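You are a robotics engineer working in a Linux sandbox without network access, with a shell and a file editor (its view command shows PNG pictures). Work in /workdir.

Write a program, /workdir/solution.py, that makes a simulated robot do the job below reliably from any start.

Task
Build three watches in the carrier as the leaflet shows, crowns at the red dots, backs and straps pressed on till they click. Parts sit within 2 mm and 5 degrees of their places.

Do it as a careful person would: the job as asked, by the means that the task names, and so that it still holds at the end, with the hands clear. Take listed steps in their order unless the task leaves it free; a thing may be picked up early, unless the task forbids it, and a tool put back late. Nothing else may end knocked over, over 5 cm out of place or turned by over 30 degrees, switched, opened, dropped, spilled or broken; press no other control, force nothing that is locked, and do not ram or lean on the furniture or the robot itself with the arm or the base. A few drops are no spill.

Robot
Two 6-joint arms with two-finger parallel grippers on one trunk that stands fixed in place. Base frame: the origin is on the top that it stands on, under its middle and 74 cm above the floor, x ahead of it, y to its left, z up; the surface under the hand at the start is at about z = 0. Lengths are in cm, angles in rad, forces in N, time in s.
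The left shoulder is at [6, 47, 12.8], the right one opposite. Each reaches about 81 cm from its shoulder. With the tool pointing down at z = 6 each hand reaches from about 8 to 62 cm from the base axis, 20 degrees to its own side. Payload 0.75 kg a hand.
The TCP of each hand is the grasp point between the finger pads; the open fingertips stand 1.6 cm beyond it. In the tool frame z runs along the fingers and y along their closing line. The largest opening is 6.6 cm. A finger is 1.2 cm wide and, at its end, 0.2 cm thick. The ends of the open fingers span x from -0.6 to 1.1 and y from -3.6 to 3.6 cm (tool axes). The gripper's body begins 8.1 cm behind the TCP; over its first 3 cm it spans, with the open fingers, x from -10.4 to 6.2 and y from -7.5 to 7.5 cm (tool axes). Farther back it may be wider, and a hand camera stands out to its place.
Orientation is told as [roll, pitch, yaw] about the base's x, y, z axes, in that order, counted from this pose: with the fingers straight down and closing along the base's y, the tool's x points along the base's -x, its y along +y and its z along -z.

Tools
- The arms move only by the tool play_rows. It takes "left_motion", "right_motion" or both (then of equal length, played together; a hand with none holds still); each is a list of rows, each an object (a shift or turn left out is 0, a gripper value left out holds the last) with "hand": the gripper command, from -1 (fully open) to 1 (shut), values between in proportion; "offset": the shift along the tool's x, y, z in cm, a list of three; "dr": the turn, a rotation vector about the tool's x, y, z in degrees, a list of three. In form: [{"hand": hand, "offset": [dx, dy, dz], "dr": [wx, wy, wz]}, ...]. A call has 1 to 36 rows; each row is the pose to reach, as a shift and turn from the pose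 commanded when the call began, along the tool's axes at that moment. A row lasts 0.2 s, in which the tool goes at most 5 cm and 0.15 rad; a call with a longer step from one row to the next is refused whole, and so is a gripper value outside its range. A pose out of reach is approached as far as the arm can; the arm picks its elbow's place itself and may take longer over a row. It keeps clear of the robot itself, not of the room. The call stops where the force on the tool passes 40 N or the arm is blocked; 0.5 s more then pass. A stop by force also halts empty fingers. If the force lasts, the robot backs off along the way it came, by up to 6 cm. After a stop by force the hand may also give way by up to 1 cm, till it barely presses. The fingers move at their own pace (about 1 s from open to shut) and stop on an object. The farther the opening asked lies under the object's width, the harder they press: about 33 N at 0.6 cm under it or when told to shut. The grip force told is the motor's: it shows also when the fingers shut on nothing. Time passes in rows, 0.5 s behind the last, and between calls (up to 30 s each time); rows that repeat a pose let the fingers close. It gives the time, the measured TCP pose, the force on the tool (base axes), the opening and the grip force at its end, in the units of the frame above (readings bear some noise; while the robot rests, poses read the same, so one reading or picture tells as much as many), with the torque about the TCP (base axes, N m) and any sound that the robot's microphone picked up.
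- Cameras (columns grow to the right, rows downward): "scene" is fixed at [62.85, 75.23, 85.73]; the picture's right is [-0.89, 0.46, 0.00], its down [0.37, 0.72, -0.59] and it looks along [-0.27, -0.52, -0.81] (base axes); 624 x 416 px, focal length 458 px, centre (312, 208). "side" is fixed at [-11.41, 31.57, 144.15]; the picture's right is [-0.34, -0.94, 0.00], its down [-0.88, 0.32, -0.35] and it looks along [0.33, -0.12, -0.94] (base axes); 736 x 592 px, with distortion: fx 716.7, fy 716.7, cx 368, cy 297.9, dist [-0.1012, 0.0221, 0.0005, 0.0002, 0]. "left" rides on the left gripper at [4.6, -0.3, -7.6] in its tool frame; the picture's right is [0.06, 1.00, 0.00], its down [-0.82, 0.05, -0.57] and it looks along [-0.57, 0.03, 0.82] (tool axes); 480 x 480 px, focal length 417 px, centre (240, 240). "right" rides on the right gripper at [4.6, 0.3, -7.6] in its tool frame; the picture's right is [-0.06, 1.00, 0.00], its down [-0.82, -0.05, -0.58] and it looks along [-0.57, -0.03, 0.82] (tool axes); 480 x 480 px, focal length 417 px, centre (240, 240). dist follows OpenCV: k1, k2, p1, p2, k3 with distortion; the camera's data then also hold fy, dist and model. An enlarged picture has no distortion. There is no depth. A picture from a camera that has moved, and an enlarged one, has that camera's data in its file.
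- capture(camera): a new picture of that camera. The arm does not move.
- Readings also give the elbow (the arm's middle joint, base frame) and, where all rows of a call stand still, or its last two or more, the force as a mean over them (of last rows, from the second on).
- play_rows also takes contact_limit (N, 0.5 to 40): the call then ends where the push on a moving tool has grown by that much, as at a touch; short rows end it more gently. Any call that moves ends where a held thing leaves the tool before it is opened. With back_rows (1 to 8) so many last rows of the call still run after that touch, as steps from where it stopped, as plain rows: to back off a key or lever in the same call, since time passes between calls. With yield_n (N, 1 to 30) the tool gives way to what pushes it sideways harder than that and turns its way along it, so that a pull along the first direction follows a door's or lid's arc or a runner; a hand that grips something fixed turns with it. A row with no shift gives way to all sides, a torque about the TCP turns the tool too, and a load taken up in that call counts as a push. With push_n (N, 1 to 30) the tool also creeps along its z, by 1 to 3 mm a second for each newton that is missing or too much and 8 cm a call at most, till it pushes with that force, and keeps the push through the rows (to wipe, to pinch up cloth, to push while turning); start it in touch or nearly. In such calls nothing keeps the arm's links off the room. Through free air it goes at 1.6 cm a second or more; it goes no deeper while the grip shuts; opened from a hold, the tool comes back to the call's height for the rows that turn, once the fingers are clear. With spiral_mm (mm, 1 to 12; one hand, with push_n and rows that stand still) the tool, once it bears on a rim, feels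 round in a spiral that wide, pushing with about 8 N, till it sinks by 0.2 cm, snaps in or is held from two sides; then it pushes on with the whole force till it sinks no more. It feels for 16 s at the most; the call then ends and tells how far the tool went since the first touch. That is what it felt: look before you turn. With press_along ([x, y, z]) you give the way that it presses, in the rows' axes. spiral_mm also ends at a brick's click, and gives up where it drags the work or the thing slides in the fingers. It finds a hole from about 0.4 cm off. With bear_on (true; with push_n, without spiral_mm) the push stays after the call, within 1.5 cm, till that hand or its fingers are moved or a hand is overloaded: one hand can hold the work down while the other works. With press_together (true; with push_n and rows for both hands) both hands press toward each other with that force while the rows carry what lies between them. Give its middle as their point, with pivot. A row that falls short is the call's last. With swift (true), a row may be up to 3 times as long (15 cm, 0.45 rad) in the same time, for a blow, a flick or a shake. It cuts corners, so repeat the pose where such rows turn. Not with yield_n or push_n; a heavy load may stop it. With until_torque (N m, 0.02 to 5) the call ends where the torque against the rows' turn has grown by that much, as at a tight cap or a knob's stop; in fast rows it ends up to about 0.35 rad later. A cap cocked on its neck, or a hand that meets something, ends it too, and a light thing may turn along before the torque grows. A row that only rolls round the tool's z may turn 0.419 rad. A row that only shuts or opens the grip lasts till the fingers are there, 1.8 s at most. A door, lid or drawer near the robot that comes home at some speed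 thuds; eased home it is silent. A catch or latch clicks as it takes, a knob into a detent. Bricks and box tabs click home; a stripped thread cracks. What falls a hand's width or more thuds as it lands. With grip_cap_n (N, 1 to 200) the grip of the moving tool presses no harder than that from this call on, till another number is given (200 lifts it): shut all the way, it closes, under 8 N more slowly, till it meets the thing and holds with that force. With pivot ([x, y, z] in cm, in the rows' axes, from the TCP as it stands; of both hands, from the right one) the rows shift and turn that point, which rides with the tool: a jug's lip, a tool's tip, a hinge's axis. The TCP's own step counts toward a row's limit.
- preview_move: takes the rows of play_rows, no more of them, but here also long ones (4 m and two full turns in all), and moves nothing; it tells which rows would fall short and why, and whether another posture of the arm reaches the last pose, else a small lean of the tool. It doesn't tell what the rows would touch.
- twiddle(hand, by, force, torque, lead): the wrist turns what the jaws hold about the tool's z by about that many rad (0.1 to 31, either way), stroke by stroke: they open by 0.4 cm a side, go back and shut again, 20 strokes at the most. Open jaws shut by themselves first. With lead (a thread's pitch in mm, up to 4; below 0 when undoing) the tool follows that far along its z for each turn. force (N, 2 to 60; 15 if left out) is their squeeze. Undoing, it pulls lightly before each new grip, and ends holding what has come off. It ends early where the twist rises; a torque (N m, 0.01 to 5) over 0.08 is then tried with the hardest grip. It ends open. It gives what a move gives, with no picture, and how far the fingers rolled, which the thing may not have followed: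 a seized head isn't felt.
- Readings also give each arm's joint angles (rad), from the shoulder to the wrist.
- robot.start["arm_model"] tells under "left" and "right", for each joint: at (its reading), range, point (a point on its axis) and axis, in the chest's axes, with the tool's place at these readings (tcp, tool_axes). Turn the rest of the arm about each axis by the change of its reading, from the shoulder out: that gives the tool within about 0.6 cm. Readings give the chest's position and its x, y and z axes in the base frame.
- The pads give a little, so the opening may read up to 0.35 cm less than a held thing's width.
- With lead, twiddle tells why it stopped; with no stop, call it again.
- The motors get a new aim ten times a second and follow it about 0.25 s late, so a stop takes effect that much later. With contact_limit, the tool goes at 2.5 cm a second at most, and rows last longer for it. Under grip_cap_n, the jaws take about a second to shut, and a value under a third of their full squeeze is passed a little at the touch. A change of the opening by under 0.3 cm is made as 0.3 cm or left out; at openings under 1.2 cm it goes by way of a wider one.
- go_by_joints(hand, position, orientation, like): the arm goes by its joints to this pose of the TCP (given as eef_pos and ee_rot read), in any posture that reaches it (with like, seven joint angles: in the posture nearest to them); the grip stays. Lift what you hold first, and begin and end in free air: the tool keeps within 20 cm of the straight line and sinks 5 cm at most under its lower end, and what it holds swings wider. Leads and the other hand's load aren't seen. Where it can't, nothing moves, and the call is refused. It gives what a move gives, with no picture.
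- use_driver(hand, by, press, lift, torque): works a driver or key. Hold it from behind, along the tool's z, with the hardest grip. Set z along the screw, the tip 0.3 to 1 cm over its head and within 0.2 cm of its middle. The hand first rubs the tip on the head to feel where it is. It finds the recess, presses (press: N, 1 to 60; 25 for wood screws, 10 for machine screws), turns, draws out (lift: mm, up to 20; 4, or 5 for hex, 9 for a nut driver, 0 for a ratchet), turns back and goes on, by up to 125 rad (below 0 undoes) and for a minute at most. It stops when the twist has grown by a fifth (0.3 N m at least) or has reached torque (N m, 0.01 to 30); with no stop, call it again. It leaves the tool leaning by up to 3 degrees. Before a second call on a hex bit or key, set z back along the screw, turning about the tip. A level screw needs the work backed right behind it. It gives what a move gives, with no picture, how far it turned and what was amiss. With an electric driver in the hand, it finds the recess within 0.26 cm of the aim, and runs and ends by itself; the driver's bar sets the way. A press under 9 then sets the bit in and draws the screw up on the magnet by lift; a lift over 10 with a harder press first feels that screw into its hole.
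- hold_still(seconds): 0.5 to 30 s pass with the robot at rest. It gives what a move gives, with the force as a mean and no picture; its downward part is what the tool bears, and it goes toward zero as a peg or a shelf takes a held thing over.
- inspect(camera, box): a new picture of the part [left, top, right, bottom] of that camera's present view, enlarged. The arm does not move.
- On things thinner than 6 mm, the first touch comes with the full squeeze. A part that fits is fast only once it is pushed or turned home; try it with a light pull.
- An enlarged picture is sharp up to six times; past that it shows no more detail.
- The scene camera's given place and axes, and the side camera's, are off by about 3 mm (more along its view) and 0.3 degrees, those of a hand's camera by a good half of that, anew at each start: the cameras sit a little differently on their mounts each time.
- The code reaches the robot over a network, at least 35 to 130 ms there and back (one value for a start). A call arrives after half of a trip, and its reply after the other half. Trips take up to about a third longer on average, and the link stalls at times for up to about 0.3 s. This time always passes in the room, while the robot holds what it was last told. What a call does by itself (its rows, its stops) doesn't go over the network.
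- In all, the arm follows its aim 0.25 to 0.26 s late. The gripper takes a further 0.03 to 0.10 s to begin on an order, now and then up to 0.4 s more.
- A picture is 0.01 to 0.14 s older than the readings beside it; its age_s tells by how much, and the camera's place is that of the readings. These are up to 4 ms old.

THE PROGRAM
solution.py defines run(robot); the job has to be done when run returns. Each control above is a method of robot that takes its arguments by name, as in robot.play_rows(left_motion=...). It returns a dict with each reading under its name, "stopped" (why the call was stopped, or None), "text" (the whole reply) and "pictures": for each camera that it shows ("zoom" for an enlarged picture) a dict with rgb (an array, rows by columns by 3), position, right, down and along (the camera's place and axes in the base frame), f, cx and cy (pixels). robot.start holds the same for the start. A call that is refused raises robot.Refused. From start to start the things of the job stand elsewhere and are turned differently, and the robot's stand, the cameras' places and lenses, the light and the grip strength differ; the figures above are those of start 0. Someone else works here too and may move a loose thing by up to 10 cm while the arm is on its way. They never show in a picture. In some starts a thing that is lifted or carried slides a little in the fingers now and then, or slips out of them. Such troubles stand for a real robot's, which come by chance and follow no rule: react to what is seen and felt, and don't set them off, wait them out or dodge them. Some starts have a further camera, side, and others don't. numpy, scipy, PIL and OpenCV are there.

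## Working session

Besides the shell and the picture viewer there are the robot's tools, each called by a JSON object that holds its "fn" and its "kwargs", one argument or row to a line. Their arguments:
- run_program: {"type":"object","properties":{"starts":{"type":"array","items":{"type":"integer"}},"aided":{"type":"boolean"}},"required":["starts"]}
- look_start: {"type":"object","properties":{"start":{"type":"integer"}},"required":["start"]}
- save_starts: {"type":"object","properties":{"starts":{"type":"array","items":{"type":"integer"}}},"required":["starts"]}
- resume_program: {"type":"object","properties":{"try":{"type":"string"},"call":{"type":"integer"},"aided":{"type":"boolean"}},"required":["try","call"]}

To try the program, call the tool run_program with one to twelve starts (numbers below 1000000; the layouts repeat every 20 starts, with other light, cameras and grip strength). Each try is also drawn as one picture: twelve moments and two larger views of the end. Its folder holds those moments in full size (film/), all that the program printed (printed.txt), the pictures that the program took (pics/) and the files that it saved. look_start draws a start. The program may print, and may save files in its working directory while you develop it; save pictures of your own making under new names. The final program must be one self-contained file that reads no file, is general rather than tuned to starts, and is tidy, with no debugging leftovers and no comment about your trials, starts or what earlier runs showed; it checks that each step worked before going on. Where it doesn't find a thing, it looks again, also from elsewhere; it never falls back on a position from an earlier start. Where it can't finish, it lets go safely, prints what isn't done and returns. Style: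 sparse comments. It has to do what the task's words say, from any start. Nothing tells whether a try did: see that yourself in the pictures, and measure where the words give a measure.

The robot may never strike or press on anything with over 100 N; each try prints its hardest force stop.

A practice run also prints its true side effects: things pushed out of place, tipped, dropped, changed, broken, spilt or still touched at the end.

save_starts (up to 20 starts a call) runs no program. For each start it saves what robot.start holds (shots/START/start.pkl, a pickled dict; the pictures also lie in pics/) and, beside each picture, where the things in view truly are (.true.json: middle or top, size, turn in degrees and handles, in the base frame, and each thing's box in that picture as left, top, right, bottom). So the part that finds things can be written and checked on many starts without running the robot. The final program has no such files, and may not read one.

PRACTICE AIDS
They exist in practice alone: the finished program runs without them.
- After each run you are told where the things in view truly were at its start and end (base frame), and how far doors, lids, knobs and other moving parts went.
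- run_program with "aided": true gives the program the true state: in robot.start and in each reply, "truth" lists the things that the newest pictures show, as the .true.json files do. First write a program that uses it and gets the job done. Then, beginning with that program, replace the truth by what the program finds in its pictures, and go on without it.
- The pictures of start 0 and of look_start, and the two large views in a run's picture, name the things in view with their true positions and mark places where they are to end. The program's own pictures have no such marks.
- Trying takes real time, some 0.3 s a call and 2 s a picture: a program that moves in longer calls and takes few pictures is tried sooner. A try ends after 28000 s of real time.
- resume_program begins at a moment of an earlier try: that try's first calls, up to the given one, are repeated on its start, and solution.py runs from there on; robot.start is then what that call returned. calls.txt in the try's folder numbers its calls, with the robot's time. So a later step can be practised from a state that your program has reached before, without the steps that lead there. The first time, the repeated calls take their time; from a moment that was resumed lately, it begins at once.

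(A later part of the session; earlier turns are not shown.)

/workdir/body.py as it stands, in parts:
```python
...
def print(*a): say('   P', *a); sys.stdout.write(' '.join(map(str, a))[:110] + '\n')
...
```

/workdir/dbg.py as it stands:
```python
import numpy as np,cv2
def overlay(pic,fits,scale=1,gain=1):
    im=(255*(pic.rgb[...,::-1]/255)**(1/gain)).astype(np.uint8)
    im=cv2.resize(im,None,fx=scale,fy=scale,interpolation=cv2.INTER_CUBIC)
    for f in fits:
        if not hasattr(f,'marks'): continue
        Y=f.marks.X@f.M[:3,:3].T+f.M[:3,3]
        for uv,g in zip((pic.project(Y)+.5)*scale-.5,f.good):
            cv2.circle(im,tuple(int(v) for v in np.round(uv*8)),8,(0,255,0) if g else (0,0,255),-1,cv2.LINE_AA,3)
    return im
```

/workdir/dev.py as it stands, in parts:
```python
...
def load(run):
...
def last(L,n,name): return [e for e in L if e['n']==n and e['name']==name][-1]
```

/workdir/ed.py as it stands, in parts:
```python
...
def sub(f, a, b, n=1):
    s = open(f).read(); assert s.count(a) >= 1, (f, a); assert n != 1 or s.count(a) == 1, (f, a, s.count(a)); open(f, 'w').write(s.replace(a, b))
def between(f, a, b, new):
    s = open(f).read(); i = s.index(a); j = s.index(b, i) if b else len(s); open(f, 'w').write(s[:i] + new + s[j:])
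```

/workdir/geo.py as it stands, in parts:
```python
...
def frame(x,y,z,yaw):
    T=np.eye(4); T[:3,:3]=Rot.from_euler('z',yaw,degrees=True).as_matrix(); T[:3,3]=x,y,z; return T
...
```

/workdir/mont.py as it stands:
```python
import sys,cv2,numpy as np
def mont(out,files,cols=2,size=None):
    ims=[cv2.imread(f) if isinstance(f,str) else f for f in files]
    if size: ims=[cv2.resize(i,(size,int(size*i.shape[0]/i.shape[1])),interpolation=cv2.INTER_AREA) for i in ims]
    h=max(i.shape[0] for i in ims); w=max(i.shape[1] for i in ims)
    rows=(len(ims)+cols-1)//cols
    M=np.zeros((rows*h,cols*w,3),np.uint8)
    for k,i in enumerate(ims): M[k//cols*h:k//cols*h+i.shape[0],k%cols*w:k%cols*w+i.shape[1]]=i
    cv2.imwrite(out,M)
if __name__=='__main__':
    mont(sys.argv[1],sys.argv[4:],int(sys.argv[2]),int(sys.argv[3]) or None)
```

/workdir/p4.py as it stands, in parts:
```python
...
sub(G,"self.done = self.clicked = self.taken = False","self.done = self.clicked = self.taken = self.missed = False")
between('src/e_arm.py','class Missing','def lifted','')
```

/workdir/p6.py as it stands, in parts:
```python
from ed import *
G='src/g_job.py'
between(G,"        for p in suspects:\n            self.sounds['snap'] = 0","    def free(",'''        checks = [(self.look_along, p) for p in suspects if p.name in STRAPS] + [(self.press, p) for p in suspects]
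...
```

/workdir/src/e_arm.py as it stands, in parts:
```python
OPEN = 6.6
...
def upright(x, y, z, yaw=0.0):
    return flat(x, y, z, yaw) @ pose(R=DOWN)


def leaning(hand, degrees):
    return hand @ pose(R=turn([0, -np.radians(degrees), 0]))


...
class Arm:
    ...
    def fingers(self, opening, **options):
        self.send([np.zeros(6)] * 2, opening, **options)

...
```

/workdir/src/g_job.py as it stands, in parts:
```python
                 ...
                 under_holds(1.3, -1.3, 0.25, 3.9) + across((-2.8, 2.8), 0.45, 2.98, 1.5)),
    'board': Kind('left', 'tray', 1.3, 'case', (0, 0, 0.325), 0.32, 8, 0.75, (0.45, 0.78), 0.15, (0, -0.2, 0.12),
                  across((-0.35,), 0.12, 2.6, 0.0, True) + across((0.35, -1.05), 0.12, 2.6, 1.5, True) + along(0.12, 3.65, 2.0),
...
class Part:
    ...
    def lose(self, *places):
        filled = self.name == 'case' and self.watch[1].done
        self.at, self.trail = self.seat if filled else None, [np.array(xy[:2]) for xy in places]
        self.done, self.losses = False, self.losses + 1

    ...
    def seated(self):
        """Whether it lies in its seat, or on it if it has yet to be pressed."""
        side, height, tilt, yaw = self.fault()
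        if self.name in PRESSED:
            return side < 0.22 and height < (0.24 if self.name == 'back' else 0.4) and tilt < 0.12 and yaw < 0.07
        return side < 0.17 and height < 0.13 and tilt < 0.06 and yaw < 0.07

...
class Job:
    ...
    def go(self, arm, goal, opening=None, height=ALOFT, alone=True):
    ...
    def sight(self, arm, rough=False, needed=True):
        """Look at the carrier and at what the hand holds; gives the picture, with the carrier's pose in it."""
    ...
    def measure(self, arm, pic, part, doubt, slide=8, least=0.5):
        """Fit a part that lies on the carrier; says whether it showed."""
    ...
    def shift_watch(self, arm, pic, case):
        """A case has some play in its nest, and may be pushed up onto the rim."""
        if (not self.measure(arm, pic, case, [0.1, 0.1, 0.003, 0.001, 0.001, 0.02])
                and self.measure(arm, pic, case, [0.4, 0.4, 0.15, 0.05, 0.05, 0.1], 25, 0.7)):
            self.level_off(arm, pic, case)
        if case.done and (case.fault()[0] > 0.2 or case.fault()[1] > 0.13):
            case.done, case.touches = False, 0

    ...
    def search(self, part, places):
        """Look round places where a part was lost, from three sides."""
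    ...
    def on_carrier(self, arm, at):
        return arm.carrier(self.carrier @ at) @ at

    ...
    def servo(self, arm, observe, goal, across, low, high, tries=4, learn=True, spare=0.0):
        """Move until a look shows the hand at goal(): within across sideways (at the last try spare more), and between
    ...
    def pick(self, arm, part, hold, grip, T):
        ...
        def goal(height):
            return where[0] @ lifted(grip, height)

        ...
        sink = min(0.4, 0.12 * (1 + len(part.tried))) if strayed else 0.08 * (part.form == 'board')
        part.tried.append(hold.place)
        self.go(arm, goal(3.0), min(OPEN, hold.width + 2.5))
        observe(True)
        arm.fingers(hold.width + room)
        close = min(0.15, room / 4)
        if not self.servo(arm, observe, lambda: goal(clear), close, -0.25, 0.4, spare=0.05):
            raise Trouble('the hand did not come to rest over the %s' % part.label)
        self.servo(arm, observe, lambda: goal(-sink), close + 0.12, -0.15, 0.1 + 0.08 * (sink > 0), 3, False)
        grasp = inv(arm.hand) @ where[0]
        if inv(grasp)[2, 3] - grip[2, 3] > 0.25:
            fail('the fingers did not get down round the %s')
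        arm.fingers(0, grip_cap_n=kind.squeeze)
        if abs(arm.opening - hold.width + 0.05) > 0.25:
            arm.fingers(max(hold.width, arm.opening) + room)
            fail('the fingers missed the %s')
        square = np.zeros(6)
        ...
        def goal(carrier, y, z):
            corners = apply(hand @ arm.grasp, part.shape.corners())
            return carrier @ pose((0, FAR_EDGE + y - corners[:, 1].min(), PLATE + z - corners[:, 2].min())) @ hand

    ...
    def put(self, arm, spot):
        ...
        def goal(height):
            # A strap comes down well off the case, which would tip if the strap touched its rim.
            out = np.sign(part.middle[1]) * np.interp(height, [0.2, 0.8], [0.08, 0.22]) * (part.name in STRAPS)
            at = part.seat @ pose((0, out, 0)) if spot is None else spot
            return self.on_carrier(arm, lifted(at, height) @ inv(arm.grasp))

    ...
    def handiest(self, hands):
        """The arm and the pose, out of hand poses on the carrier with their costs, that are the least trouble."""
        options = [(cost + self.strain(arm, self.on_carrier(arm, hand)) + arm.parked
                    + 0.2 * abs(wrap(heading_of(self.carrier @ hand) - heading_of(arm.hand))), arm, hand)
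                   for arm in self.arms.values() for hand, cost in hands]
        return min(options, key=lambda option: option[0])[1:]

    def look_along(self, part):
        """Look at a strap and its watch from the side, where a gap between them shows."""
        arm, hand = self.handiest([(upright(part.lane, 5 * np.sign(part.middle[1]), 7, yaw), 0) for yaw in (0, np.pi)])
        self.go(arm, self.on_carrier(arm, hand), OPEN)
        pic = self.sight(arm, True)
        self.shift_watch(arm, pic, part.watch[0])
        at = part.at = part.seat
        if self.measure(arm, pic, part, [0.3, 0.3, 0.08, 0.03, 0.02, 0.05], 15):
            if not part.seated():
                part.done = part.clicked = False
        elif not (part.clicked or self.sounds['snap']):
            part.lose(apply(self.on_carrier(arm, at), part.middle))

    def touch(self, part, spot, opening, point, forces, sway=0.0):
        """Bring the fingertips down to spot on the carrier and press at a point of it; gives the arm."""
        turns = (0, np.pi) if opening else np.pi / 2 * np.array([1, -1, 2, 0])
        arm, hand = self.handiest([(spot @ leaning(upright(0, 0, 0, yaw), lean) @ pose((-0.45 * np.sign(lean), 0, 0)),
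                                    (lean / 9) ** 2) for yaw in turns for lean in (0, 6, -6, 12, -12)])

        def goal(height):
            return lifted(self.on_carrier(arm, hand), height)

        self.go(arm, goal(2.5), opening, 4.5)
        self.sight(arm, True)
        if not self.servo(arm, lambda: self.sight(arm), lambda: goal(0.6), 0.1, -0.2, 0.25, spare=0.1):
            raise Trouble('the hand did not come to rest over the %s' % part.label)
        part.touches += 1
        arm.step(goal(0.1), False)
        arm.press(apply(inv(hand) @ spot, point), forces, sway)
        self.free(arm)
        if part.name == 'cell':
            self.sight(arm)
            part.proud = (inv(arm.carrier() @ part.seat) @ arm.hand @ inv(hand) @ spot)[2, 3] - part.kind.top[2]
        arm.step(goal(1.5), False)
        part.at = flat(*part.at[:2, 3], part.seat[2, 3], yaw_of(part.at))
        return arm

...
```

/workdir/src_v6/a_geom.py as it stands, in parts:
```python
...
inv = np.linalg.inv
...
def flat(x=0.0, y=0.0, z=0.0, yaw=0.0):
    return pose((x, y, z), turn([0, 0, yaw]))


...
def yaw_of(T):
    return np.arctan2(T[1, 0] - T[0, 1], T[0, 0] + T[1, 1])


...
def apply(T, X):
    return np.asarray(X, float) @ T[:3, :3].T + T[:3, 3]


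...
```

```bash
cd /workdir; cat dev.py; cat hooks.py
```

```text
import pickle,glob,sys,time
for f in sorted(glob.glob('/workdir/src/*.py')): exec(compile(open(f).read(),f,'exec'))
from dbg import overlay
from mont import mont
rad=np.radians; deg=np.degrees
np.set_printoptions(suppress=True,linewidth=200)
def start(i): return pickle.load(open(f'/workdir/shots/{i}/start.pkl','rb'))
def repic(d):
    p=Picture.__new__(Picture); p.__dict__.update(d); p.blocked=[(finger_shape(d["opening"],8),d["mount"])]; return p
def survey(n):
    return [(s,repic(d)) for s,d in pickle.load(open(glob.glob(f'/workdir/runs/0[12][90]_start{n}/log.pkl')[0],'rb'))]
SURV=[20,21,23,27,29,31,33,38]
def load(run):
    d=glob.glob(f'/workdir/runs/{run}*')[0]
    if glob.glob(d+'/stream.pkl'):
        P,L=[],[]; f=open(d+'/stream.pkl','rb')
        try:
            while 1:
                e=pickle.load(f); (P if 'png' in e else L).append(e)
        except Exception: pass
    else: P,L=pickle.load(open(d+'/log.pkl','rb'))
    pics={}
    for d in P:
        d=dict(d); d['rgb']=cv2.imdecode(d.pop('png'),1); pics[d['n']]=d
    return pics,L
def shp(name,tint,opening=None):
    return shape_of('carrier',tint or TINTS) if name=='carrier' else finger_shape(opening,8) if name=='?' else shape_of(name,tint)
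def refit(pics,e,**k):
    p=repic(pics[e['n']]); a=dict(M0=e['M0'],doubt=e['doubt'],ground=e['ground'],slide=e['slide'],reach=e['reach'],others=[(shp(n,t,e['opening']),M) for n,t,M in e['others']]); a.update(k)
    return p,fit(p,shp(e['name'],e['tint']),**a)
def crop(p,fs,c,R=100,S=3,gain=1.4):
    im=overlay(p,fs,S,gain); return cv2.getRectSubPix(im,(2*R*S,2*R*S),(float(c[0])*S,float(c[1])*S))[::-1,::-1].copy()
def last(L,n,name): return [e for e in L if e['n']==n and e['name']==name][-1]


# ================= development hooks
import pickle, time, sys, traceback, resource
cv2.setNumThreads(1)
np.set_printoptions(suppress=True, linewidth=200)
_T0 = time.time(); _fit = fit; _fits = []; _n = [0]; _job = [None]; _LOG = []
_out = []; _calls = [0]
def say(*a):
    if not _out: _out.append(open('log.txt', 'w', buffering=1))
    _out[0].write(' '.join(map(str, ('[%4.0f c%d]' % (max(x.reply.get('clock', 0) for x in _job[0].arms.values()), _calls[0]), *a))) + '\n')
_shape_of = shape_of
def shape_of(kind, tint=None):
    s = _shape_of(kind, tint); s.key = (kind, tint); return s
def _key(shape): return getattr(shape, 'key', ('?', None))
def _name(shape): return _key(shape)[0]
def fit(pic, shape, M0, doubt, others=(), ground='mat', slide=0, reach=8, **k):
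    f = _fit(pic, shape, M0, doubt, others, ground, slide, reach, **k)
    if sys._getframe(1).f_code.co_name not in ('attempt', 'strays', 'fit_pair') and hasattr(pic, 'eye') and _job[0].shape is not None:
        d = step_of(inv(M0) @ f.M)
        if VERBOSE: say('    fit p%d %s share %.2f n %d err %.2f moved' % (pic.n, _name(shape), f.share, f.count, f.error), np.round(d[:3], 2), np.round(np.degrees(d[3:]), 1))
        pic.fits = [g for g in getattr(pic, 'fits', []) if g[0] is not shape] + [(shape, f)]
        _keep(dict(n=pic.n, name=_name(shape), M0=M0, M=f.M, doubt=doubt, ground=ground, slide=slide, reach=reach, share=f.share, tint=_key(shape)[1],
                         others=[(*_key(s), M) for s, M in others], opening=pic.opening))
        im = pic.rgb[..., ::-1].astype(np.uint8).copy()
        for _, g in pic.fits:
            if hasattr(g, 'marks'):
                for uv, ok in zip(pic.project(apply(g.M, g.marks.X)), g.good):
                    cv2.circle(im, tuple(int(v) for v in np.round(uv * 8)), 6, (0, 255, 0) if ok else (0, 0, 255), -1, cv2.LINE_AA, 3)
        cv2.imwrite('o%03d.jpg' % pic.n, im[::-1, ::-1], [cv2.IMWRITE_JPEG_QUALITY, 92])
    return f
def _keep(d):
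    with open('stream.pkl', 'ab') as f: pickle.dump(d, f)
_look = Arm.look
def _look2(self):
    pic = _look(self); _n[0] += 1; pic.n = _n[0]; pic.opening = self.opening
    _keep(dict(n=pic.n, side=self.side, png=cv2.imencode('.png', pic.rgb.astype(np.uint8))[1], f=pic.f, centre=pic.centre, size=pic.size, told=pic.told, eye=pic.eye, mount=self.mount, opening=self.opening))
    return pic
Arm.look = _look2
_enlarge = Arm.enlarge
def _enlarge2(self, pic, at, size):
    z = _enlarge(self, pic, at, size); _n[0] += 1; z.n = _n[0]; z.opening = self.opening
    _keep(dict(n=z.n, side=self.side, png=cv2.imencode('.png', z.rgb.astype(np.uint8))[1], f=z.f, centre=z.centre, size=z.size, told=z.told, eye=z.eye, mount=self.mount, opening=self.opening))
    return z
Arm.enlarge = _enlarge2
_level = Part.lies_level
def _level2(self):
    if sys._getframe(1).f_code.co_name == 'level_off':
        say(' seen p%d' % _n[0], self.name, _s(inv(self.seat) @ self.at), self.seated() if self.fault()[0] < 2 else 'away')
        if TRUTH and self.name == 'cell' and self.fault()[0] < 2:
            at = _job[0].carrier @ self.at
            t = _job[0].arms['left'].robot.r.capture(camera='scene').get('truth') or []; _calls[0] += 1
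            say('  CELL', [x['centre'] for x in t if 'cell' in x['name'] and norm(np.subtract(x['centre'][:2], at[:2, 3])) < 3])
    return _level(self)
Part.lies_level = _level2
def _trace(cls, name, show):
    old = getattr(cls, name)
    def new(self, *a, **k):
        try:
            r = old(self, *a, **k)
        except Trouble as e:
            say('  !', name, e); raise
        show(self, r, *a, **k); return r
    setattr(cls, name, new)
def _p(T): return np.round(np.r_[T[:3, 3], np.degrees(yaw_of(T) if T[2, 2] > 0 else heading_of(T))], 2)
def _s(T): d = step_of(T); return '%s %s' % (np.round(d[:3], 2), np.round(np.degrees(d[3:]), 1))
def _servo(self, r, arm, observe, goal, *a, **k):
    g = arm.grasp if arm.held else np.eye(4); m = apart(goal() @ g, arm.hand @ g); say('  servo', r, 'p%d' % _n[0], np.round(m[:3], 2), np.round(np.degrees(m[3:]), 1), 'r %.0f' % arm.span(arm.hand))
_trace(Job, 'servo', _servo)
_trace(Job, 'find', lambda s, r, part: say('FOUND', part.label, _p(r if r is not None else part.at), 'p%d' % _n[0]))
_trace(Job, 'pick', lambda s, r, arm, part, hold, grip, T: say(' picked', part.label, arm.side, 'heading %.0f lean %.0f' % (np.degrees(heading_of(grip)), np.degrees(np.arccos(-grip[2, 2]))), 'opening', arm.opening, arm.reply[arm.side + '_grip_force'], _s(arm.grasp @ grip)))
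_trace(Job, 'put', lambda s, r, arm, spot: say(' put', 'seat' if spot is None else spot[:2, 3]))
_trace(Job, 'install', lambda s, r, part: say('INSTALL', part.label, part.done, 'real %.0f' % (time.time() - _T0), 'MB', resource.getrusage(0).ru_maxrss // 1024))
_trace(Job, 'press', lambda s, r, part: say(' pressed', part.label, s.sounds['snap'] > 0))
_trace(Job, 'nudge', lambda s, r, part: say(' nudged', part.label, 'proud %.2f' % part.proud))
_trace(Job, 'find_carrier', lambda s, r: say('carrier', _p(s.carrier), [p.label for p in s.parts[:3]]))
_send = Arm.send
def _send2(self, steps, opening=None, **o):
    r = _send(self, steps, opening, **o)
    if r['stopped'] or 'heard' in r['text']: say('   EVENT', (r['stopped'] or '')[:90], [l for l in r['text'].split('\n') if 'heard' in l])
    if opening is not None and len(steps) == 2: say('   fingers %.2f ->' % opening, self.opening, r[self.side + '_grip_force'], _p(self.hand))
    if sys._getframe(2).f_code.co_name == 'press': say('   press', r[self.side + '_contact_force'], _p(self.hand))
    return r
Arm.send = _send2
_armed = [None]; _rng = np.random.default_rng(int(time.time() * 1e6) % 2**32); DROP = 0; _dropped_parts = set()
_put = Job.put
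def _put2(self, arm, spot):
    if DROP and arm.held not in _dropped_parts and _rng.random() < DROP: _armed[0] = arm; _dropped_parts.add(arm.held)
    try: _put(self, arm, spot)
    finally: _armed[0] = None
Job.put = _put2
_strays = strays; _last_truth = [None]
def strays(pic, kind, tint, xy, reach):
    r = _strays(pic, kind, tint, xy, reach); j = _job[0]
    say('  strays p%d' % pic.n, kind, 'known' if pic.known else '', np.round(xy, 1), '; '.join('%.2f %s t%.0f' % (m, _p(T @ pose(bounds(kind).mean(0))), np.degrees(tilt_of(T))) for m, T in r[:3]))
    _keep(dict(n=pic.n, name='stray', kind=kind, tint=tint, xy=xy, reach=reach, eye=pic.eye, tints=j.tints, truth=_last_truth[0], share=0,
               known=[(*_key(s), M) for s, M in pic.known]))
    return r
_fit_pair = fit_pair
def fit_pair(pics, kind, tint, T, *a):
    m, R = _fit_pair(pics, kind, tint, T, *a)
    if m > 0.8: say('    pair p%d' % pics[1].n, kind, '%.2f' % m, _p(R @ pose(bounds(kind).mean(0))), 't%.0f' % np.degrees(tilt_of(R)))
    _keep(dict(n=pics[1].n, name='pair', kind=kind, tint=tint, start=T, T=R, share=m, eyes=[p.eye for p in pics], truth=_last_truth[0], known=[[(*_key(s), M) for s, M in p.known] for p in pics]))
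    return m, R
_trace(Job, 'examine', lambda s, r, arm, part, guess, heading: say('  EXAMINED p%d' % _n[0], part.form, 'none' if r[0] is None else '%s t%.0f' % (_p(r[0] @ pose(part.middle)), np.degrees(tilt_of(r[0])))))
_trace(Job, 'check_side', lambda s, r, arm, part, T: say('  SIDE p%d' % _n[0], part.form))
_trace(Job, 'look_along', lambda s, r, part: say(' ALONG p%d' % _n[0], part.name, part.tint, 'lost' if part.at is None else _s(inv(part.seat) @ part.at), 'case', _s(inv(part.watch[0].seat) @ part.watch[0].at), part.watch[0].done))
_trace(Job, 'refasten', lambda s, r, part: say(' REFASTEN', [(p.name, p.clicked, p.done) for p in part.watch[3:]]))
_turn_over = Job.turn_over; FLIP = 0
def _turn_over2(self, arm):
    part = arm.held; part.fake = False
    _turn_over(self, arm)
    say('  TURNED', part.label, 'p%d' % _n[0])
    if TRUTH: say('  TRUTH', part.name, '; '.join(_truth(self, part.name)), 'trail', np.round(part.trail).tolist())
Job.turn_over = _turn_over2
_lay = Part.lay
def _lay2(self, under):
    _lay(self, under)
    if getattr(self, 'fake', False): self.under, self.holds = True, self.kind.holds[1]
Part.lay = _lay2
_attempt = Job.attempt
def _attempt2(self, step, *args):
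    def wrapped(*a):
        try: step(*a)
        except ValueError: say(traceback.format_exc()); raise
    return _attempt(self, wrapped, *args)
Job.attempt = _attempt2
class _Robot:
    def __init__(self, r):
        self.r = r; self.start = r.start; self.Refused = r.Refused
        if RESUME: _calls[0] = RESUME[0]
        if not all(s in r.start.get('pictures', {}) for s in ('left', 'right')):
            self.start = dict(r.start); self.start.update(self.hold_still(seconds=1.0))
            self.start['pictures'] = {s: self.capture(camera=s)['pictures'][s] for s in ('left', 'right')}
            self.start['arm_model'] = r.start['arm_model']
    def __getattr__(self, name):
        def call(**k):
            drop = False
            if name == 'play_rows' and _armed[0]:
                arm = _armed[0]; key = arm.side + '_motion'
                if key in k and len(k[key]) > 6:
                    n = int(_rng.integers(2, len(k[key]) - 1)); rows = [dict(r) for r in k[key][:n + 2]]
                    rows[n - 1]['hand'] = float(1 - (arm.opening + 0.7) / 3.3); k = dict(k, **{key: rows}); _armed[0] = None; drop = True
            reply = getattr(self.r, name)(**k); _calls[0] += 1
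            if drop: reply = dict(reply, stopped='HARNESS drop')
            return reply
        return call
_shoot = Job.shoot; _sweep = [0]
def _shoot2(self, *a, **k):
    _sweep[0] += 1
    if _sweep[0] > SHOTS: raise SystemError('too many views')
    return _shoot(self, *a, **k)
Job.shoot = _shoot2; SHOTS = 50
_recover = Job.recover
def _truth(job, name=None):
    r = job.arms['left'].robot.r; seen = {}
    for cam in ('scene', 'side', 'left', 'right'):
        try: t = r.capture(camera=cam).get('truth') or []; _calls[0] += 1
        except Exception: continue
        for x in (t['things'] if isinstance(t, dict) and 'things' in t else t): seen[x['name'], tuple(x.get('centre', ()))] = x
    key = {'holed': 'holed', 'buckle': 'buckle', 'back': 'back', 'case': 'case', 'board': 'board', 'cell': 'cell', None: ''}[name]
    _last_truth[0] = [x for x in seen.values() if key in x['name']]
    return ['%s %s y%s t%s' % (x['name'].split()[0], x.get('centre'), x.get('yaw'), x.get('tilt')) for x in seen.values() if key in x['name']]
_part = [None]
def _recover2(self, blind=False):
    _recover(self, blind); part = _part[0]
    if TRUTH and part and part.at is None: say('  TRUTH', part.name, '; '.join(_truth(self, part.name)), 'trail', np.round(part.trail).tolist())
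Job.recover = _recover2; TRUTH = False
_STATES = {}
def _save(job):
    _STATES[_calls[0]] = pickle.dumps(dict(
        parts=[(p.name, p.lane, p.tint, p.at, p.trail, p.done) for p in job.parts], carrier=job.carrier, tints=job.tints,
        arms={s: {k: getattr(a, k) for k in ('levels', 'carriers', 'mounts', 'trim', 'sent', 'parked', 'mount', 'socket')} for s, a in job.arms.items()}))
    pickle.dump(_STATES, open('state.pkl', 'wb'))
def _restore(job, data):
    d = pickle.loads(data); job.carrier = d['carrier']; job.prepare(d['tints'])
    for p, (name, lane, tint, at, last, done) in zip(job.parts, d['parts']): p.at, p.trail, p.done, p.taken, p.clicked = at, last, done, at is not None, done and name in PRESSED; done and p.fix()
    for s, a in job.arms.items(): a.__dict__.update(d['arms'][s])
_install = Job.install
def _install2(self, part):
    _part[0] = part; _sweep[0] = 0; _save(self); part.fake = _rng.random() < FLIP and not part.taken; part.lay(part.under and not part.fake)
    try: _install(self, part)
    except SystemError as e: say('   ! GAVE UP', part.label, e, '; '.join(_truth(self, part.name))); print('gave up', part.label)
    _sweep[0] = -99; _save(self)
Job.install = _install2
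def _main(robot, body):
    job = _job[0] = Job(_Robot(robot))
    try:
        if RESUME and RESUME[1]:
            import base64; _restore(job, base64.b64decode(RESUME[1])); job.find_carrier = lambda: None
        body(job)
    except BaseException:
        say(traceback.format_exc()); sys.stdout.write(traceback.format_exc()[-300:])
    finally:
        print('real', time.time() - _T0)
```

```bash
cd /workdir; cat > sp.py <<'E'
from dev import *
import re
for run in sorted(glob.glob('runs/050_*')):
    f=open(run+'/stream.pkl','rb'); L=[]
    try:
        while 1:
            e=pickle.load(f)
            if 'png' not in e: L.append(e)
    except Exception: pass
    lines=open(run+'/log.txt').read().split('\n'); held=None; sv=[]; case={}
    for i,l in enumerate(lines):
        m=re.search(r'picked (\w+) strap of the (\w+) watch (\w+)',l)
        if m: held=m.groups(); sv=[]
        m=re.search(r'servo (\w+) p(\d+)',l)
        if m and held: sv.append(int(m[2]))
        if held and ' put seat' in l and len(sv)>=2:
            out=''
            for n in sv[-2:]:
                try: c=last(L,n,'carrier')['M']; s=last(L,n,held[0])['M']
                except: continue
                T=inv(c)@s; lane=8*round(T[0,3]/8); out+=' | %5.2f %5.2f %4.2f y%4.1f'%(T[0,3]-lane,abs(T[1,3])-2.35,T[2,3]-.36,deg(yaw_of(T)))
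            n=sv[-1]+1
            try:
                c=last(L,n,'carrier')['M']; T=inv(c)@last(L,n,'watch')['M']; out+=' case %5.2f %5.2f y%4.1f'%(T[0,3]-lane,T[1,3],deg(yaw_of(T)))
                prev=[e for e in L if e['name'] in('watch','case') and e['n']<sv[0] and e['tint']==held[1] and e['share']>.5][-1]; T=inv(last(L,prev['n'],'carrier')['M'])@prev['M']; out+=' was %5.2f %5.2f y%4.1f'%(T[0,3]-lane,T[1,3],deg(yaw_of(T)))
            except Exception as e: pass
            nxt=[x for x in lines[i:] if 'pressed' in x and held[0] in x and held[1] in x]
            print(run[-3:],held[0][0],held[1][0],held[2][0],out,nxt[0].split()[-1][0] if nxt else '-')
        if ' put ' in l: held=None
E
python sp.py
```

```text
100 b p r  |  0.05  0.34 0.81 y-0.0 | -0.06  0.17 0.31 y-0.2 case -0.02  0.02 y-0.0 was  0.05 -0.05 y-0.1 T
100 b b l  | -0.10  0.16 0.85 y-0.5 | -0.04  0.01 0.17 y-0.6 case -0.03 -0.00 y-0.1 was -0.05  0.06 y-0.3 T
100 b w l  | -0.09  0.27 0.92 y 0.3 | -0.11 -0.03 0.16 y-0.3 case -0.02  0.00 y-0.9 was -0.05  0.00 y 0.0 T
100 h p r  | -0.05  0.21 1.04 y-0.4 | -0.10  0.06 0.14 y 0.3 case -0.05  0.06 y-0.0 was  0.03 -0.03 y 0.1 T
100 h b l  | -0.08  0.13 0.91 y-0.1 | -0.10 -0.03 0.21 y-0.1 case -0.05 -0.04 y 0.1 was -0.06 -0.08 y-0.1 T
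100 h w l  |  0.05  0.27 0.94 y-1.5 |  0.03  0.03 0.31 y-1.2 case  0.01  0.06 y-0.2 was -0.03  0.01 y-1.2 T
101 b p r  | -0.07  0.18 0.98 y-0.2 | -0.00  0.01 0.33 y-0.1 case -0.03  0.01 y 0.0 was -0.04  0.05 y 0.1 T
101 b b r  |  0.05  0.25 0.94 y 0.1 |  0.03  0.13 0.34 y-0.2 case -0.02  0.01 y 0.0 was  0.07 -0.02 y-0.0 T
101 b w r  |  0.04  0.23 0.99 y-0.2 |  0.10  0.21 0.23 y-0.5 case  0.03  0.02 y 0.4 was  0.04 -0.02 y-0.1 T
101 b w r  |  0.06  0.26 0.82 y 0.4 | -0.06  0.09 0.36 y 0.0 case  0.01  0.25 y 0.2 was  0.03  0.02 y 0.4 T
101 h b r  | -0.03  0.82 0.87 y-0.3 |  0.05 -0.05 0.31 y-0.2 case  0.00 -0.07 y-0.4 was -0.03 -0.05 y-0.3 F
101 h w r  | -0.01  0.18 0.81 y-0.5 | -0.05  0.08 0.16 y-0.5 case -0.04  0.05 y-0.0 was  0.02  0.01 y-0.2 T
101 h p r  | -0.00  0.15 0.89 y-0.5 |  0.03  0.03 0.28 y-0.6 case  0.03  0.05 y-0.5 was -0.00 -0.07 y-0.2 T
102 b p r  | -0.06  0.16 0.83 y 0.1 |  0.05  0.01 0.13 y 0.2 case  0.04 -0.00 y-0.0 was -0.03  0.02 y-0.0 T
102 b b l  | -0.00  0.23 0.96 y 0.0 |  0.13  0.10 0.15 y 0.3 case  0.05  0.02 y 0.3 was  0.01  0.02 y-0.0 T
102 h p r  |  0.07  0.18 0.79 y-0.2 |  0.08  0.17 0.36 y 0.0 case  0.05 -0.04 y-0.0 was  0.05 -0.04 y-0.0 F
102 h p r  | -0.00  0.23 0.73 y-1.0 | -0.03  0.06 0.16 y-0.8 case -0.04  0.06 y-0.1 was  0.02 -0.02 y-1.0 T
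102 h b l  |  0.02  0.18 0.91 y 0.3 | -0.05  0.66 0.18 y 0.5 case  0.00 -0.02 y 0.5 was -0.01 -0.04 y 0.6 T
103 b b r  |  0.52  0.27 0.87 y-0.3 |  0.49  0.23 0.22 y-0.8 case  0.02 -0.02 y-0.0 was  0.02 -0.03 y-0.1 T
103 b b r  |  0.04  0.26 0.82 y-0.8 |  0.09  0.17 0.30 y 0.1 case  0.03  0.01 y-0.0 was  0.02 -0.02 y-0.0 T
103 b w r  |  0.09  0.23 0.85 y 0.2 |  0.08  0.22 0.11 y-0.2 case  0.01  0.01 y 0.9 was  0.06 -0.02 y-0.0 T
103 h b r  |  0.05  0.84 0.86 y-0.2 |  0.16  0.77 0.28 y-0.3 case  0.03 -0.04 y-0.2 was  0.01 -0.01 y-0.2 T
103 h b r  |  0.08  0.82 0.95 y-0.3 |  0.13  0.77 0.26 y-0.5 case  0.01 -0.04 y-0.6 was  0.03 -0.04 y-0.2 T
103 h b r  |  0.04  0.96 0.90 y-0.8 |  0.15  0.81 0.16 y-1.1 case  0.01 -0.02 y-1.0 was  0.01 -0.04 y-0.6 T
103 h b r  |  0.10  0.90 0.84 y-0.9 |  0.13  0.77 0.35 y-1.2 case -0.02 -0.02 y-0.9 was  0.01 -0.02 y-1.0 T
103 h w r  | -0.03  0.17 0.87 y 0.3 |  0.00  0.01 0.21 y 0.4 case  0.00  0.07 y-0.1 was  0.04 -0.03 y 0.7 T
104 b p r  | -0.04  0.17 0.95 y 0.2 | -0.05 -0.06 0.10 y-0.1 case -0.03  0.06 y-0.8 was -0.04  0.05 y-0.1 T
104 b b l  | -0.06  0.23 0.89 y 0.1 | -0.07  0.08 0.26 y 0.0 case -0.03 -0.01 y 0.1 was -0.03 -0.00 y-0.0 T
104 b w r  | -0.06  0.21 0.93 y 0.6 | -0.03  0.11 0.15 y 0.2 case -0.04  0.06 y 0.2 was -0.05  0.04 y 0.2 F
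104 b w r  | -0.20  0.34 0.67 y 0.7 | -0.16  0.18 0.20 y 0.1 case -0.00  0.08 y-1.3 was  0.00 -0.02 y-0.0 T
104 b w r  | -0.30  0.22 0.76 y-1.1 | -0.34  0.19 0.22 y-0.7 case -0.03  0.07 y-0.7 was -0.00  0.08 y-1.3 T
104 b w r  | -0.33  0.21 0.79 y-0.7 | -0.31  0.16 0.25 y-0.3 case -0.02  0.06 y-0.8 was -0.03  0.07 y-0.7 T
104 b w r  | -0.26  0.27 0.66 y-0.6 | -0.21  0.12 0.25 y-0.7 case -0.02  0.08 y-1.0 was -0.02  0.06 y-0.8 T
104 h p r  |  0.06  0.21 0.89 y-0.7 |  0.07 -0.04 0.13 y-0.6 case  0.00  0.02 y-1.3 was -0.06 -0.01 y-0.8 T
104 h b l  | -0.10  0.18 0.92 y 0.5 | -0.10 -0.08 0.24 y 0.4 case -0.03 -0.02 y 0.6 was -0.06  0.01 y-0.0 T
104 h w r  |  0.10  0.13 0.88 y-0.6 |  0.09 -0.01 0.16 y-0.5 case  0.03  0.05 y-0.5 was  0.02 -0.03 y-0.8 -
104 h p r  |  0.14  0.20 0.78 y-1.4 |  0.07  0.06 0.26 y-1.2 case  0.01  0.02 y-1.0 was  0.02 -0.01 y-1.3 F
104 h p r  |  0.07  0.13 0.93 y 0.0 |  0.09 -0.07 0.23 y-0.1 case  0.00 -0.00 y-0.6 was  0.06 -0.07 y-0.1 F
104 h p r  |  0.03  0.17 0.71 y 0.2 | -0.00 -0.10 0.17 y-0.4 case  0.05 -0.02 y-0.2 was -0.01 -0.05 y-0.2 F
104 h p r  |  0.06  0.10 0.89 y-0.2 |  0.06  0.03 0.03 y-0.2 case  0.03  0.06 y-0.6 was  0.04 -0.07 y-0.3 F
104 h p r  |  0.02  0.19 0.89 y 0.4 |  0.06 -0.10 0.09 y-0.0 case  0.00 -0.00 y-0.2 was  0.04 -0.06 y-0.0 F
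104 h p r  |  0.15  0.19 0.75 y-0.4 |  0.16  0.02 0.14 y-0.4 case  0.01  0.02 y-0.9 was  0.07 -0.08 y-0.7 F
105 b p r  |  0.09  0.23 0.96 y-0.3 |  0.10  0.01 0.01 y-0.2 case  0.04  0.02 y 0.2 was  0.05  0.03 y 0.0 T
105 b b l  | -0.08  0.20 0.89 y-0.1 | -0.05  0.06 0.13 y-0.7 case -0.04 -0.03 y-0.3 was -0.04  0.02 y-0.2 T
105 b w r  |  0.12  0.25 0.92 y-0.1 |  0.09  0.04 0.16 y-0.2 case  0.04 -0.03 y 0.0 was  0.06 -0.05 y-0.0 T
105 h p r  |  0.12  0.21 0.95 y 0.0 | -0.09  0.03 0.16 y 0.2 case -0.01  0.04 y 1.0 was  0.05 -0.02 y 0.0 T
105 h b l  | -0.06  0.77 0.92 y-0.3 | -0.02  0.69 0.23 y-0.1 case -0.03 -0.04 y 0.1 was -0.09 -0.09 y-0.0 T
105 h w r  |  0.02  0.11 0.84 y 0.4 |  0.07  0.04 0.18 y-0.3 case  0.05  0.08 y-0.0 was  0.05 -0.04 y 0.0 T
106 b p r  |  0.03  0.22 0.86 y-0.3 | -0.08  0.13 0.22 y-0.2 case -0.05  0.01 y-0.1 was  0.03  0.01 y-0.0 T
106 b b l  | -0.07  0.33 0.90 y-0.2 | -0.03  0.16 0.20 y-0.1 case  0.13  0.41 y-2.6 was -0.05 -0.04 y-0.5 F
106 b b l  |  0.16  0.19 0.92 y-0.3 |  0.33  0.14 0.37 y-0.2 case -0.02  0.01 y 0.4 was  0.04 -0.01 y-0.1 T
106 b b l  |  0.18  0.21 0.91 y 0.1 |  0.07  0.10 0.10 y 0.4 case -0.02  0.02 y 0.3 was -0.02  0.01 y 0.4 T
106 b w r  |  0.03  0.30 0.96 y 0.1 |  0.12  0.17 0.28 y 0.1 case  0.02 -0.01 y 0.7 was  0.05 -0.04 y-0.0 T
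106 h p r  | -0.01  0.18 0.88 y-0.2 |  0.11 -0.02 0.18 y-0.1 case  0.05  0.02 y-0.1 was  0.04 -0.04 y-0.1 T
106 h b l  |  0.00  0.21 0.85 y 0.6 |  0.02  0.00 0.31 y 0.8 case -0.01 -0.02 y 0.0 was -0.02 -0.04 y 0.7 T
106 h w r  |  0.01  0.17 0.74 y 0.2 |  0.02  0.02 0.15 y 0.3 case  0.01  0.05 y 0.3 was  0.07 -0.00 y 0.0 -
107 b p r  | -0.06  0.22 0.83 y 0.3 | -0.09 -0.05 0.28 y-0.1 case -0.01  0.05 y-1.0 was -0.04  0.04 y 0.2 T
107 b b l  | -0.09  0.29 0.92 y 0.3 | -0.05  0.16 0.26 y-0.4 case -0.03 -0.03 y 0.0 was -0.06 -0.03 y-0.0 F
107 b b l  | -0.01  0.33 0.98 y-0.6 |  0.05  0.26 0.32 y-0.0 case -0.05 -0.08 y 0.1 was -0.07 -0.09 y-0.1 F
107 b b l  |  0.10  0.41 0.88 y 0.2 |  0.01  0.95 2.21 y 1.4 case -0.03 -0.07 y 0.2 was -0.04 -0.09 y 0.1 F
107 b b l  |  0.08  0.52 0.94 y 0.0 |  0.19  0.40 0.20 y-0.6 case  0.02 -0.10 y 0.0 was -0.03 -0.07 y 0.2 F
107 b b l  |  0.16  0.44 0.90 y 0.0 |  0.14  0.31 0.30 y-0.1 case -0.00 -0.12 y 0.2 was  0.02 -0.10 y 0.0 F
107 b b l  | -0.05  0.38 0.87 y 0.2 | -0.19  0.57 2.31 y 0.7 case  0.04 -0.06 y 0.3 was  0.07 -0.06 y 0.2 F
107 b b l  | -0.05  0.36 0.84 y 0.1 |  0.07  0.25 0.21 y-0.7 case  0.01 -0.06 y 0.4 was  0.04 -0.06 y 0.3 F
107 b b l  |  0.01  0.47 0.89 y 0.1 |  0.18  0.26 0.32 y 0.2 case -0.05 -0.06 y-0.0 was -0.07 -0.09 y 0.0 F
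107 b b l  | -0.04  0.44 0.87 y 0.6 |  0.17  0.36 0.18 y-0.4 case  0.02 -0.09 y 0.0 was -0.07 -0.09 y 0.0 F
107 b b l  |  0.15  0.43 0.92 y 0.2 |  0.14  0.36 0.24 y-0.4 case  0.03 -0.04 y-0.0 was  0.02 -0.09 y 0.0 F
107 b w l  |  0.06  0.19 0.86 y-0.4 | -0.03  0.13 0.10 y 0.1 case  0.02  0.03 y-0.0 was  0.01  0.02 y-0.1 T
107 h p r  |  0.10  0.23 0.95 y-0.7 |  0.00 -0.02 0.20 y-0.5 case  0.04  0.04 y-0.3 was  0.01  0.03 y-0.8 T
107 h w l  | -0.04  0.30 0.76 y-0.6 |  0.07  0.17 0.15 y-0.6 case -0.01 -0.00 y-0.8 was -0.06  0.04 y-0.5 F
107 h w l  | -0.02  0.17 0.81 y-0.5 | -0.05  0.02 0.20 y-0.1 case -0.05  0.06 y 0.0 was -0.06 -0.06 y-0.2 T
107 b b l  |  0.16  0.42 0.91 y-0.1 |  0.26  0.29 0.32 y-0.3 case  0.06 -0.06 y 0.1 was  0.03 -0.04 y-0.0 F
107 b b l  |  0.10  0.40 0.85 y-0.3 |  0.27  0.29 0.17 y-0.6 case  0.05 -0.06 y 0.1 was  0.06 -0.06 y 0.1 F
107 b b l  |  0.17  0.37 0.92 y 0.2 |  0.18  0.24 0.17 y-0.0 case  0.05 -0.02 y 0.2 was  0.05 -0.06 y 0.1 F
107 b b l  |  0.22  0.34 0.91 y-0.0 |  0.24  0.25 0.27 y-0.3 case  0.05  0.05 y 0.2 was  0.05 -0.02 y 0.2 F
107 b b l  |  0.17  0.27 0.82 y 0.1 |  0.19  0.25 0.26 y 0.1 case  0.05  0.06 y 0.2 was  0.05  0.05 y 0.2 F
107 b b l  |  0.14  0.32 0.86 y 0.5 |  0.08  0.22 0.34 y 0.5 case  0.05  0.07 y 0.1 was  0.05  0.06 y 0.2 F
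107 b b l  |  0.08  0.08 0.92 y 0.0 |  0.08  0.01 0.18 y-0.2 case  0.05  0.13 y 0.1 was  0.04  0.09 y 0.1 F
107 b b l  |  0.01  0.24 0.89 y-0.1 |  0.02  0.08 0.17 y 0.9 case -0.05 -0.01 y 0.2 was -0.03 -0.06 y 0.2 F
107 b b l  | -0.09  0.42 0.93 y 0.3 | -0.13  0.23 0.20 y 0.3 case  0.01 -0.01 y 0.0 was -0.01 -0.00 y 0.2 F
107 b b l  | -0.15  0.31 0.89 y 0.0 | -0.07  0.27 0.23 y 0.1 case  0.01 -0.01 y 0.1 was  0.01 -0.01 y 0.0 F
107 b b l  | -0.09  0.28 0.87 y 0.3 |  0.02  0.27 0.25 y 0.3 case  0.00  0.01 y-0.2 was  0.01 -0.01 y 0.1 F
107 b b l  | -0.10  0.25 0.98 y 0.3 | -0.03  0.16 0.29 y-0.4 case  0.02  0.01 y 0.1 was  0.00  0.01 y-0.2 F
107 b b l  |  0.10  0.34 0.86 y-0.1 |  0.13  0.32 0.23 y 0.3 case -0.01  0.01 y 0.5 was -0.06 -0.07 y 0.1 F
107 b b l  |  0.18  0.34 0.95 y 0.3 |  0.14  0.18 0.31 y 0.5 case  0.01  0.03 y 1.1 was -0.01  0.01 y 0.5 F
107 b b l  |  0.04  0.29 0.92 y 1.0 | -0.03  0.17 0.13 y 0.8 case -0.02 -0.01 y 0.9 was -0.04 -0.07 y 0.9 F
107 b b l  |  0.12  0.31 0.84 y 0.3 |  0.14  0.03 0.18 y 0.5 case -0.02  0.05 y 0.6 was  0.03 -0.03 y 0.8 F
108 b p r  |  0.01  0.23 0.88 y-0.2 |  0.01  0.11 0.28 y-0.1 case -0.02  0.07 y 0.0 was -0.02  0.05 y 0.1 F
108 b p r  | -0.25  0.32 0.79 y 0.1 | -0.41  0.19 0.31 y-0.2 case  0.02  0.03 y-0.1 was  0.02 -0.01 y-0.2 F
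108 b p r  | -0.25  0.24 0.78 y-0.2 | -0.30  0.12 0.29 y-0.5 case  0.01  0.05 y-0.8 was  0.02  0.03 y-0.1 F
108 b p r  | -0.37  0.22 0.95 y-1.1 | -0.34 -0.02 0.18 y-1.0 case  0.01  0.06 y-0.8 was  0.01  0.05 y-0.8 F
108 b p r  | -0.29  0.21 0.96 y-0.8 | -0.29  0.17 0.19 y-0.9 case -0.00  0.04 y-1.3 was  0.01  0.06 y-0.8 F
108 b p r  | -0.35  0.30 0.92 y-1.1 | -0.39  0.06 0.25 y-1.5 case -0.04  0.07 y-0.4 was -0.00  0.04 y-1.3 F
108 b p r  | -0.32  0.25 0.77 y-0.8 | -0.42  0.05 0.34 y-0.2 case -0.02  0.07 y-0.1 was -0.04  0.07 y-0.4 F
108 b p r  | -0.29  0.20 0.95 y-0.1 | -0.33  0.22 0.27 y-0.1 case -0.01  0.13 y-0.3 was -0.02  0.07 y-0.1 F
108 b p r  | -0.25  0.08 0.92 y-0.6 | -0.35 -0.01 0.32 y-0.5 case  0.01  0.07 y-0.4 was -0.01  0.13 y-0.3 F
108 b p r  | -0.30  0.28 1.01 y-0.9 | -0.31  0.07 0.33 y-0.7 case  0.02  0.06 y 0.1 was  0.01  0.07 y-0.4 F
108 b p r  | -0.23  0.29 0.88 y 0.1 | -0.39  0.22 0.32 y-0.0 case  0.03  0.07 y 0.1 was  0.02  0.06 y 0.1 F
108 b p r  | -0.17  0.19 0.81 y-0.1 | -0.36  0.07 0.23 y 0.1 case -0.00  0.07 y-0.4 was  0.03  0.07 y 0.1 F
108 b p r  | -0.27  0.20 0.92 y-0.6 | -0.36 -0.01 0.31 y-0.7 case -0.03  0.04 y-0.5 was -0.00  0.07 y-0.4 F
108 b p r  | -0.29  0.26 0.92 y-0.6 | -0.44  0.12 0.37 y-0.6 case -0.03  0.02 y-0.6 was -0.03  0.04 y-0.5 F
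108 b b r  | -0.08  0.30 0.84 y 0.0 |  0.07  0.20 0.38 y-0.3 case  0.03  0.10 y-0.3 was -0.03 -0.04 y 0.1 T
108 b w r  |  0.02  0.14 0.91 y-0.2 |  0.01 -0.01 0.27 y-0.3 case  0.01  0.00 y-0.4 was  0.03  0.05 y 0.0 T
108 h b l  | -0.00  0.18 0.92 y 0.2 |  0.11 -0.05 0.36 y 0.3 case  0.02  0.01 y-0.8 was  0.05 -0.02 y 1.1 T
108 h w r  | -0.03  0.13 0.88 y-0.2 | -0.03 -0.03 0.25 y 0.1 case -0.05  0.07 y-0.0 was  0.03 -0.05 y-0.1 T
108 b p r  | -0.34  0.24 0.83 y-0.8 | -0.33  0.24 0.16 y-0.6 case -0.01  0.03 y-0.6 was -0.03  0.02 y-0.6 F
108 b p r  | -0.34  0.23 0.91 y-1.0 | -0.20  0.15 0.34 y-1.1 case -0.00  0.04 y-1.4 was -0.01  0.03 y-0.6 F
108 b p r  | -0.39  0.30 0.92 y-1.2 | -0.40  0.19 0.33 y-0.9 case  0.04  0.01 y-0.2 was -0.00 -0.02 y-1.1 T
108 b p r  | -0.23  0.28 0.88 y-0.4 | -0.29  0.16 0.28 y-0.5 case  0.05  0.02 y 0.0 was  0.04  0.01 y-0.2 T
108 b p r  | -0.21  0.23 0.87 y-0.6 | -0.18  0.10 0.23 y-0.1 case -0.05  0.36 y 0.2 was  0.05  0.02 y 0.0 T
108 h p r  |  0.02  0.17 0.86 y-0.0 | -0.06  0.01 0.21 y-0.5 case -0.04  0.06 y-0.1 was  0.01 -0.02 y-0.2 T
109 b p r  |  0.08  0.19 0.91 y-0.5 | -0.00  0.09 0.16 y-0.2 case -0.04  0.13 y 0.1 was  0.06  0.01 y-0.0 T
109 b b l  | -0.01  0.21 0.87 y-0.1 | -0.02  0.06 0.31 y 0.0 case  0.03 -0.00 y 0.1 was -0.07  0.02 y-0.1 T
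109 b w r  |  0.05  0.18 0.80 y-0.4 |  0.07  0.04 0.05 y-0.5 case  0.05 -0.03 y-0.2 was  0.05 -0.03 y-0.2 T
109 h p r  |  0.05  0.22 0.91 y-0.1 |  0.09  0.02 0.20 y 0.1 case  0.04  0.06 y-0.4 was  0.03 -0.01 y-0.1 T
109 h b l  | -0.03  0.08 0.95 y-0.4 | -0.03  0.79 0.20 y-0.5 case -0.03  0.03 y-0.3 was -0.04 -0.07 y-0.3 T
109 h w r  |  0.02  0.24 0.78 y 0.2 |  0.03  0.02 0.15 y 0.4 case  0.01  0.06 y-0.3 was  0.05 -0.05 y 0.2 -
```

```bash
cd /workdir; cat ed.py; cat > e1.py <<'E'
from ed import *
G='src/g_job.py'; A='src/e_arm.py'
sub(G,'''np.interp(height, [0.2, 0.8], [0.08, 0.22])''','''np.interp(height, [0.2, 0.8], [0.02, 0.19])''')
sub(G,"""'case', (0, 0, 0.325), 0.32, 8,""","""'case', (0, 0, 0.325), 0.45, 8,""")
sub(G,'''        self.servo(arm, observe, lambda: goal(-sink), close + 0.12,''','''        if part.form == 'board' and hold.final:
            # The ledge that the fingertips land on is narrow, so they first centre the board by its frame.
            self.servo(arm, observe, lambda: goal(0.16), close + 0.12, -0.3, 0.1, 2, False)
            arm.fingers(hold.width + room - 0.32)
        self.servo(arm, observe, lambda: goal(-sink), close + 0.12,''')
between(G,'    def look_along(self, part):','    def touch(self','''    def look_along(self, part):
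        """Look at a strap and its watch from the side, where a gap between them shows."""
        arm, hand = self.handiest([
            (leaning(flat(part.lane, 5 * np.sign(part.middle[1]), 0, yaw) @ upright(-back, 0, 7 - back / 4), lean), back / 3)
            for yaw in (0, np.pi) for back, lean in ((0, 0), (2, 0), (3.5, 12), (6, 12), (7, 24))])
        self.go(arm, self.on_carrier(arm, hand), OPEN)
        pic = self.sight(arm, True)
        self.shift_watch(arm, pic, part.watch[0])
        at = part.at = part.seat
        heard = part.clicked or self.sounds['snap']
        if heard and self.fits_at(pic, part):
            return
        if self.measure(arm, pic, part, [0.3, 0.3, 0.08, 0.03, 0.02, 0.05], 15, 0.75 if heard else 0.5):
            if not part.seated():
                part.done = part.clicked = False
        elif not heard:
            part.lose(apply(self.on_carrier(arm, at), part.middle))

''')
E
grep -n "def fit(" -A62 src/b_view.py
```

```text
import re
def sub(f, a, b, n=1):
    s = open(f).read(); assert s.count(a) >= 1, (f, a); assert n != 1 or s.count(a) == 1, (f, a, s.count(a)); open(f, 'w').write(s.replace(a, b))
def between(f, a, b, new):
    s = open(f).read(); i = s.index(a); j = s.index(b, i) if b else len(s); open(f, 'w').write(s[:i] + new + s[j:])
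195:def fit(pic, shape, M0, doubt, others=(), ground='mat', slide=0, reach=8, creases=False, fingers=False):
196-    """Fit the pose of shape in the camera, from the guess M0 with the given doubts (own axes, cm and rad)."""
197-    M = M0.copy()
198-    prior = np.diag(1 / np.asarray(doubt, float) ** 2) if np.ndim(doubt) == 1 else inv(doubt)
199-
200-    def look(crease):
201-        return Marks(pic, [(shape, M)] + list(others), ground, creases=crease, fingers=fingers)
202-
203-    marks = look(False)
204-    if len(marks.X) < 8:
205-        return Fit(M0)
206-    if slide:
207-        shift, _ = marks.slide(pic, M, slide)
208-        M[:2, 3] += shift * apply(M, marks.X)[:, 2].mean() / pic.f
209-    reaches = [r for r in (16, 11, 8, 5.5, 4, 3, 2.5, 2.5) if r <= reach]
210-    for k, r in enumerate(reaches):
211-        if (k == 0 and slide) or r in (8, 4) or (creases and r == 3):
212-            marks = look(creases and r <= 3)
213-            if len(marks.X) < 8:
214-                return Fit(M0)
215-        marks.seek(pic, M, r)
216-        for _ in range(3):
217-            H, g = marks.pull(pic, M, r)
218-            M = M @ step_pose(np.linalg.solve(H + prior, g - prior @ step_of(inv(M0) @ M)))
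219-    return marks.result(M)
```

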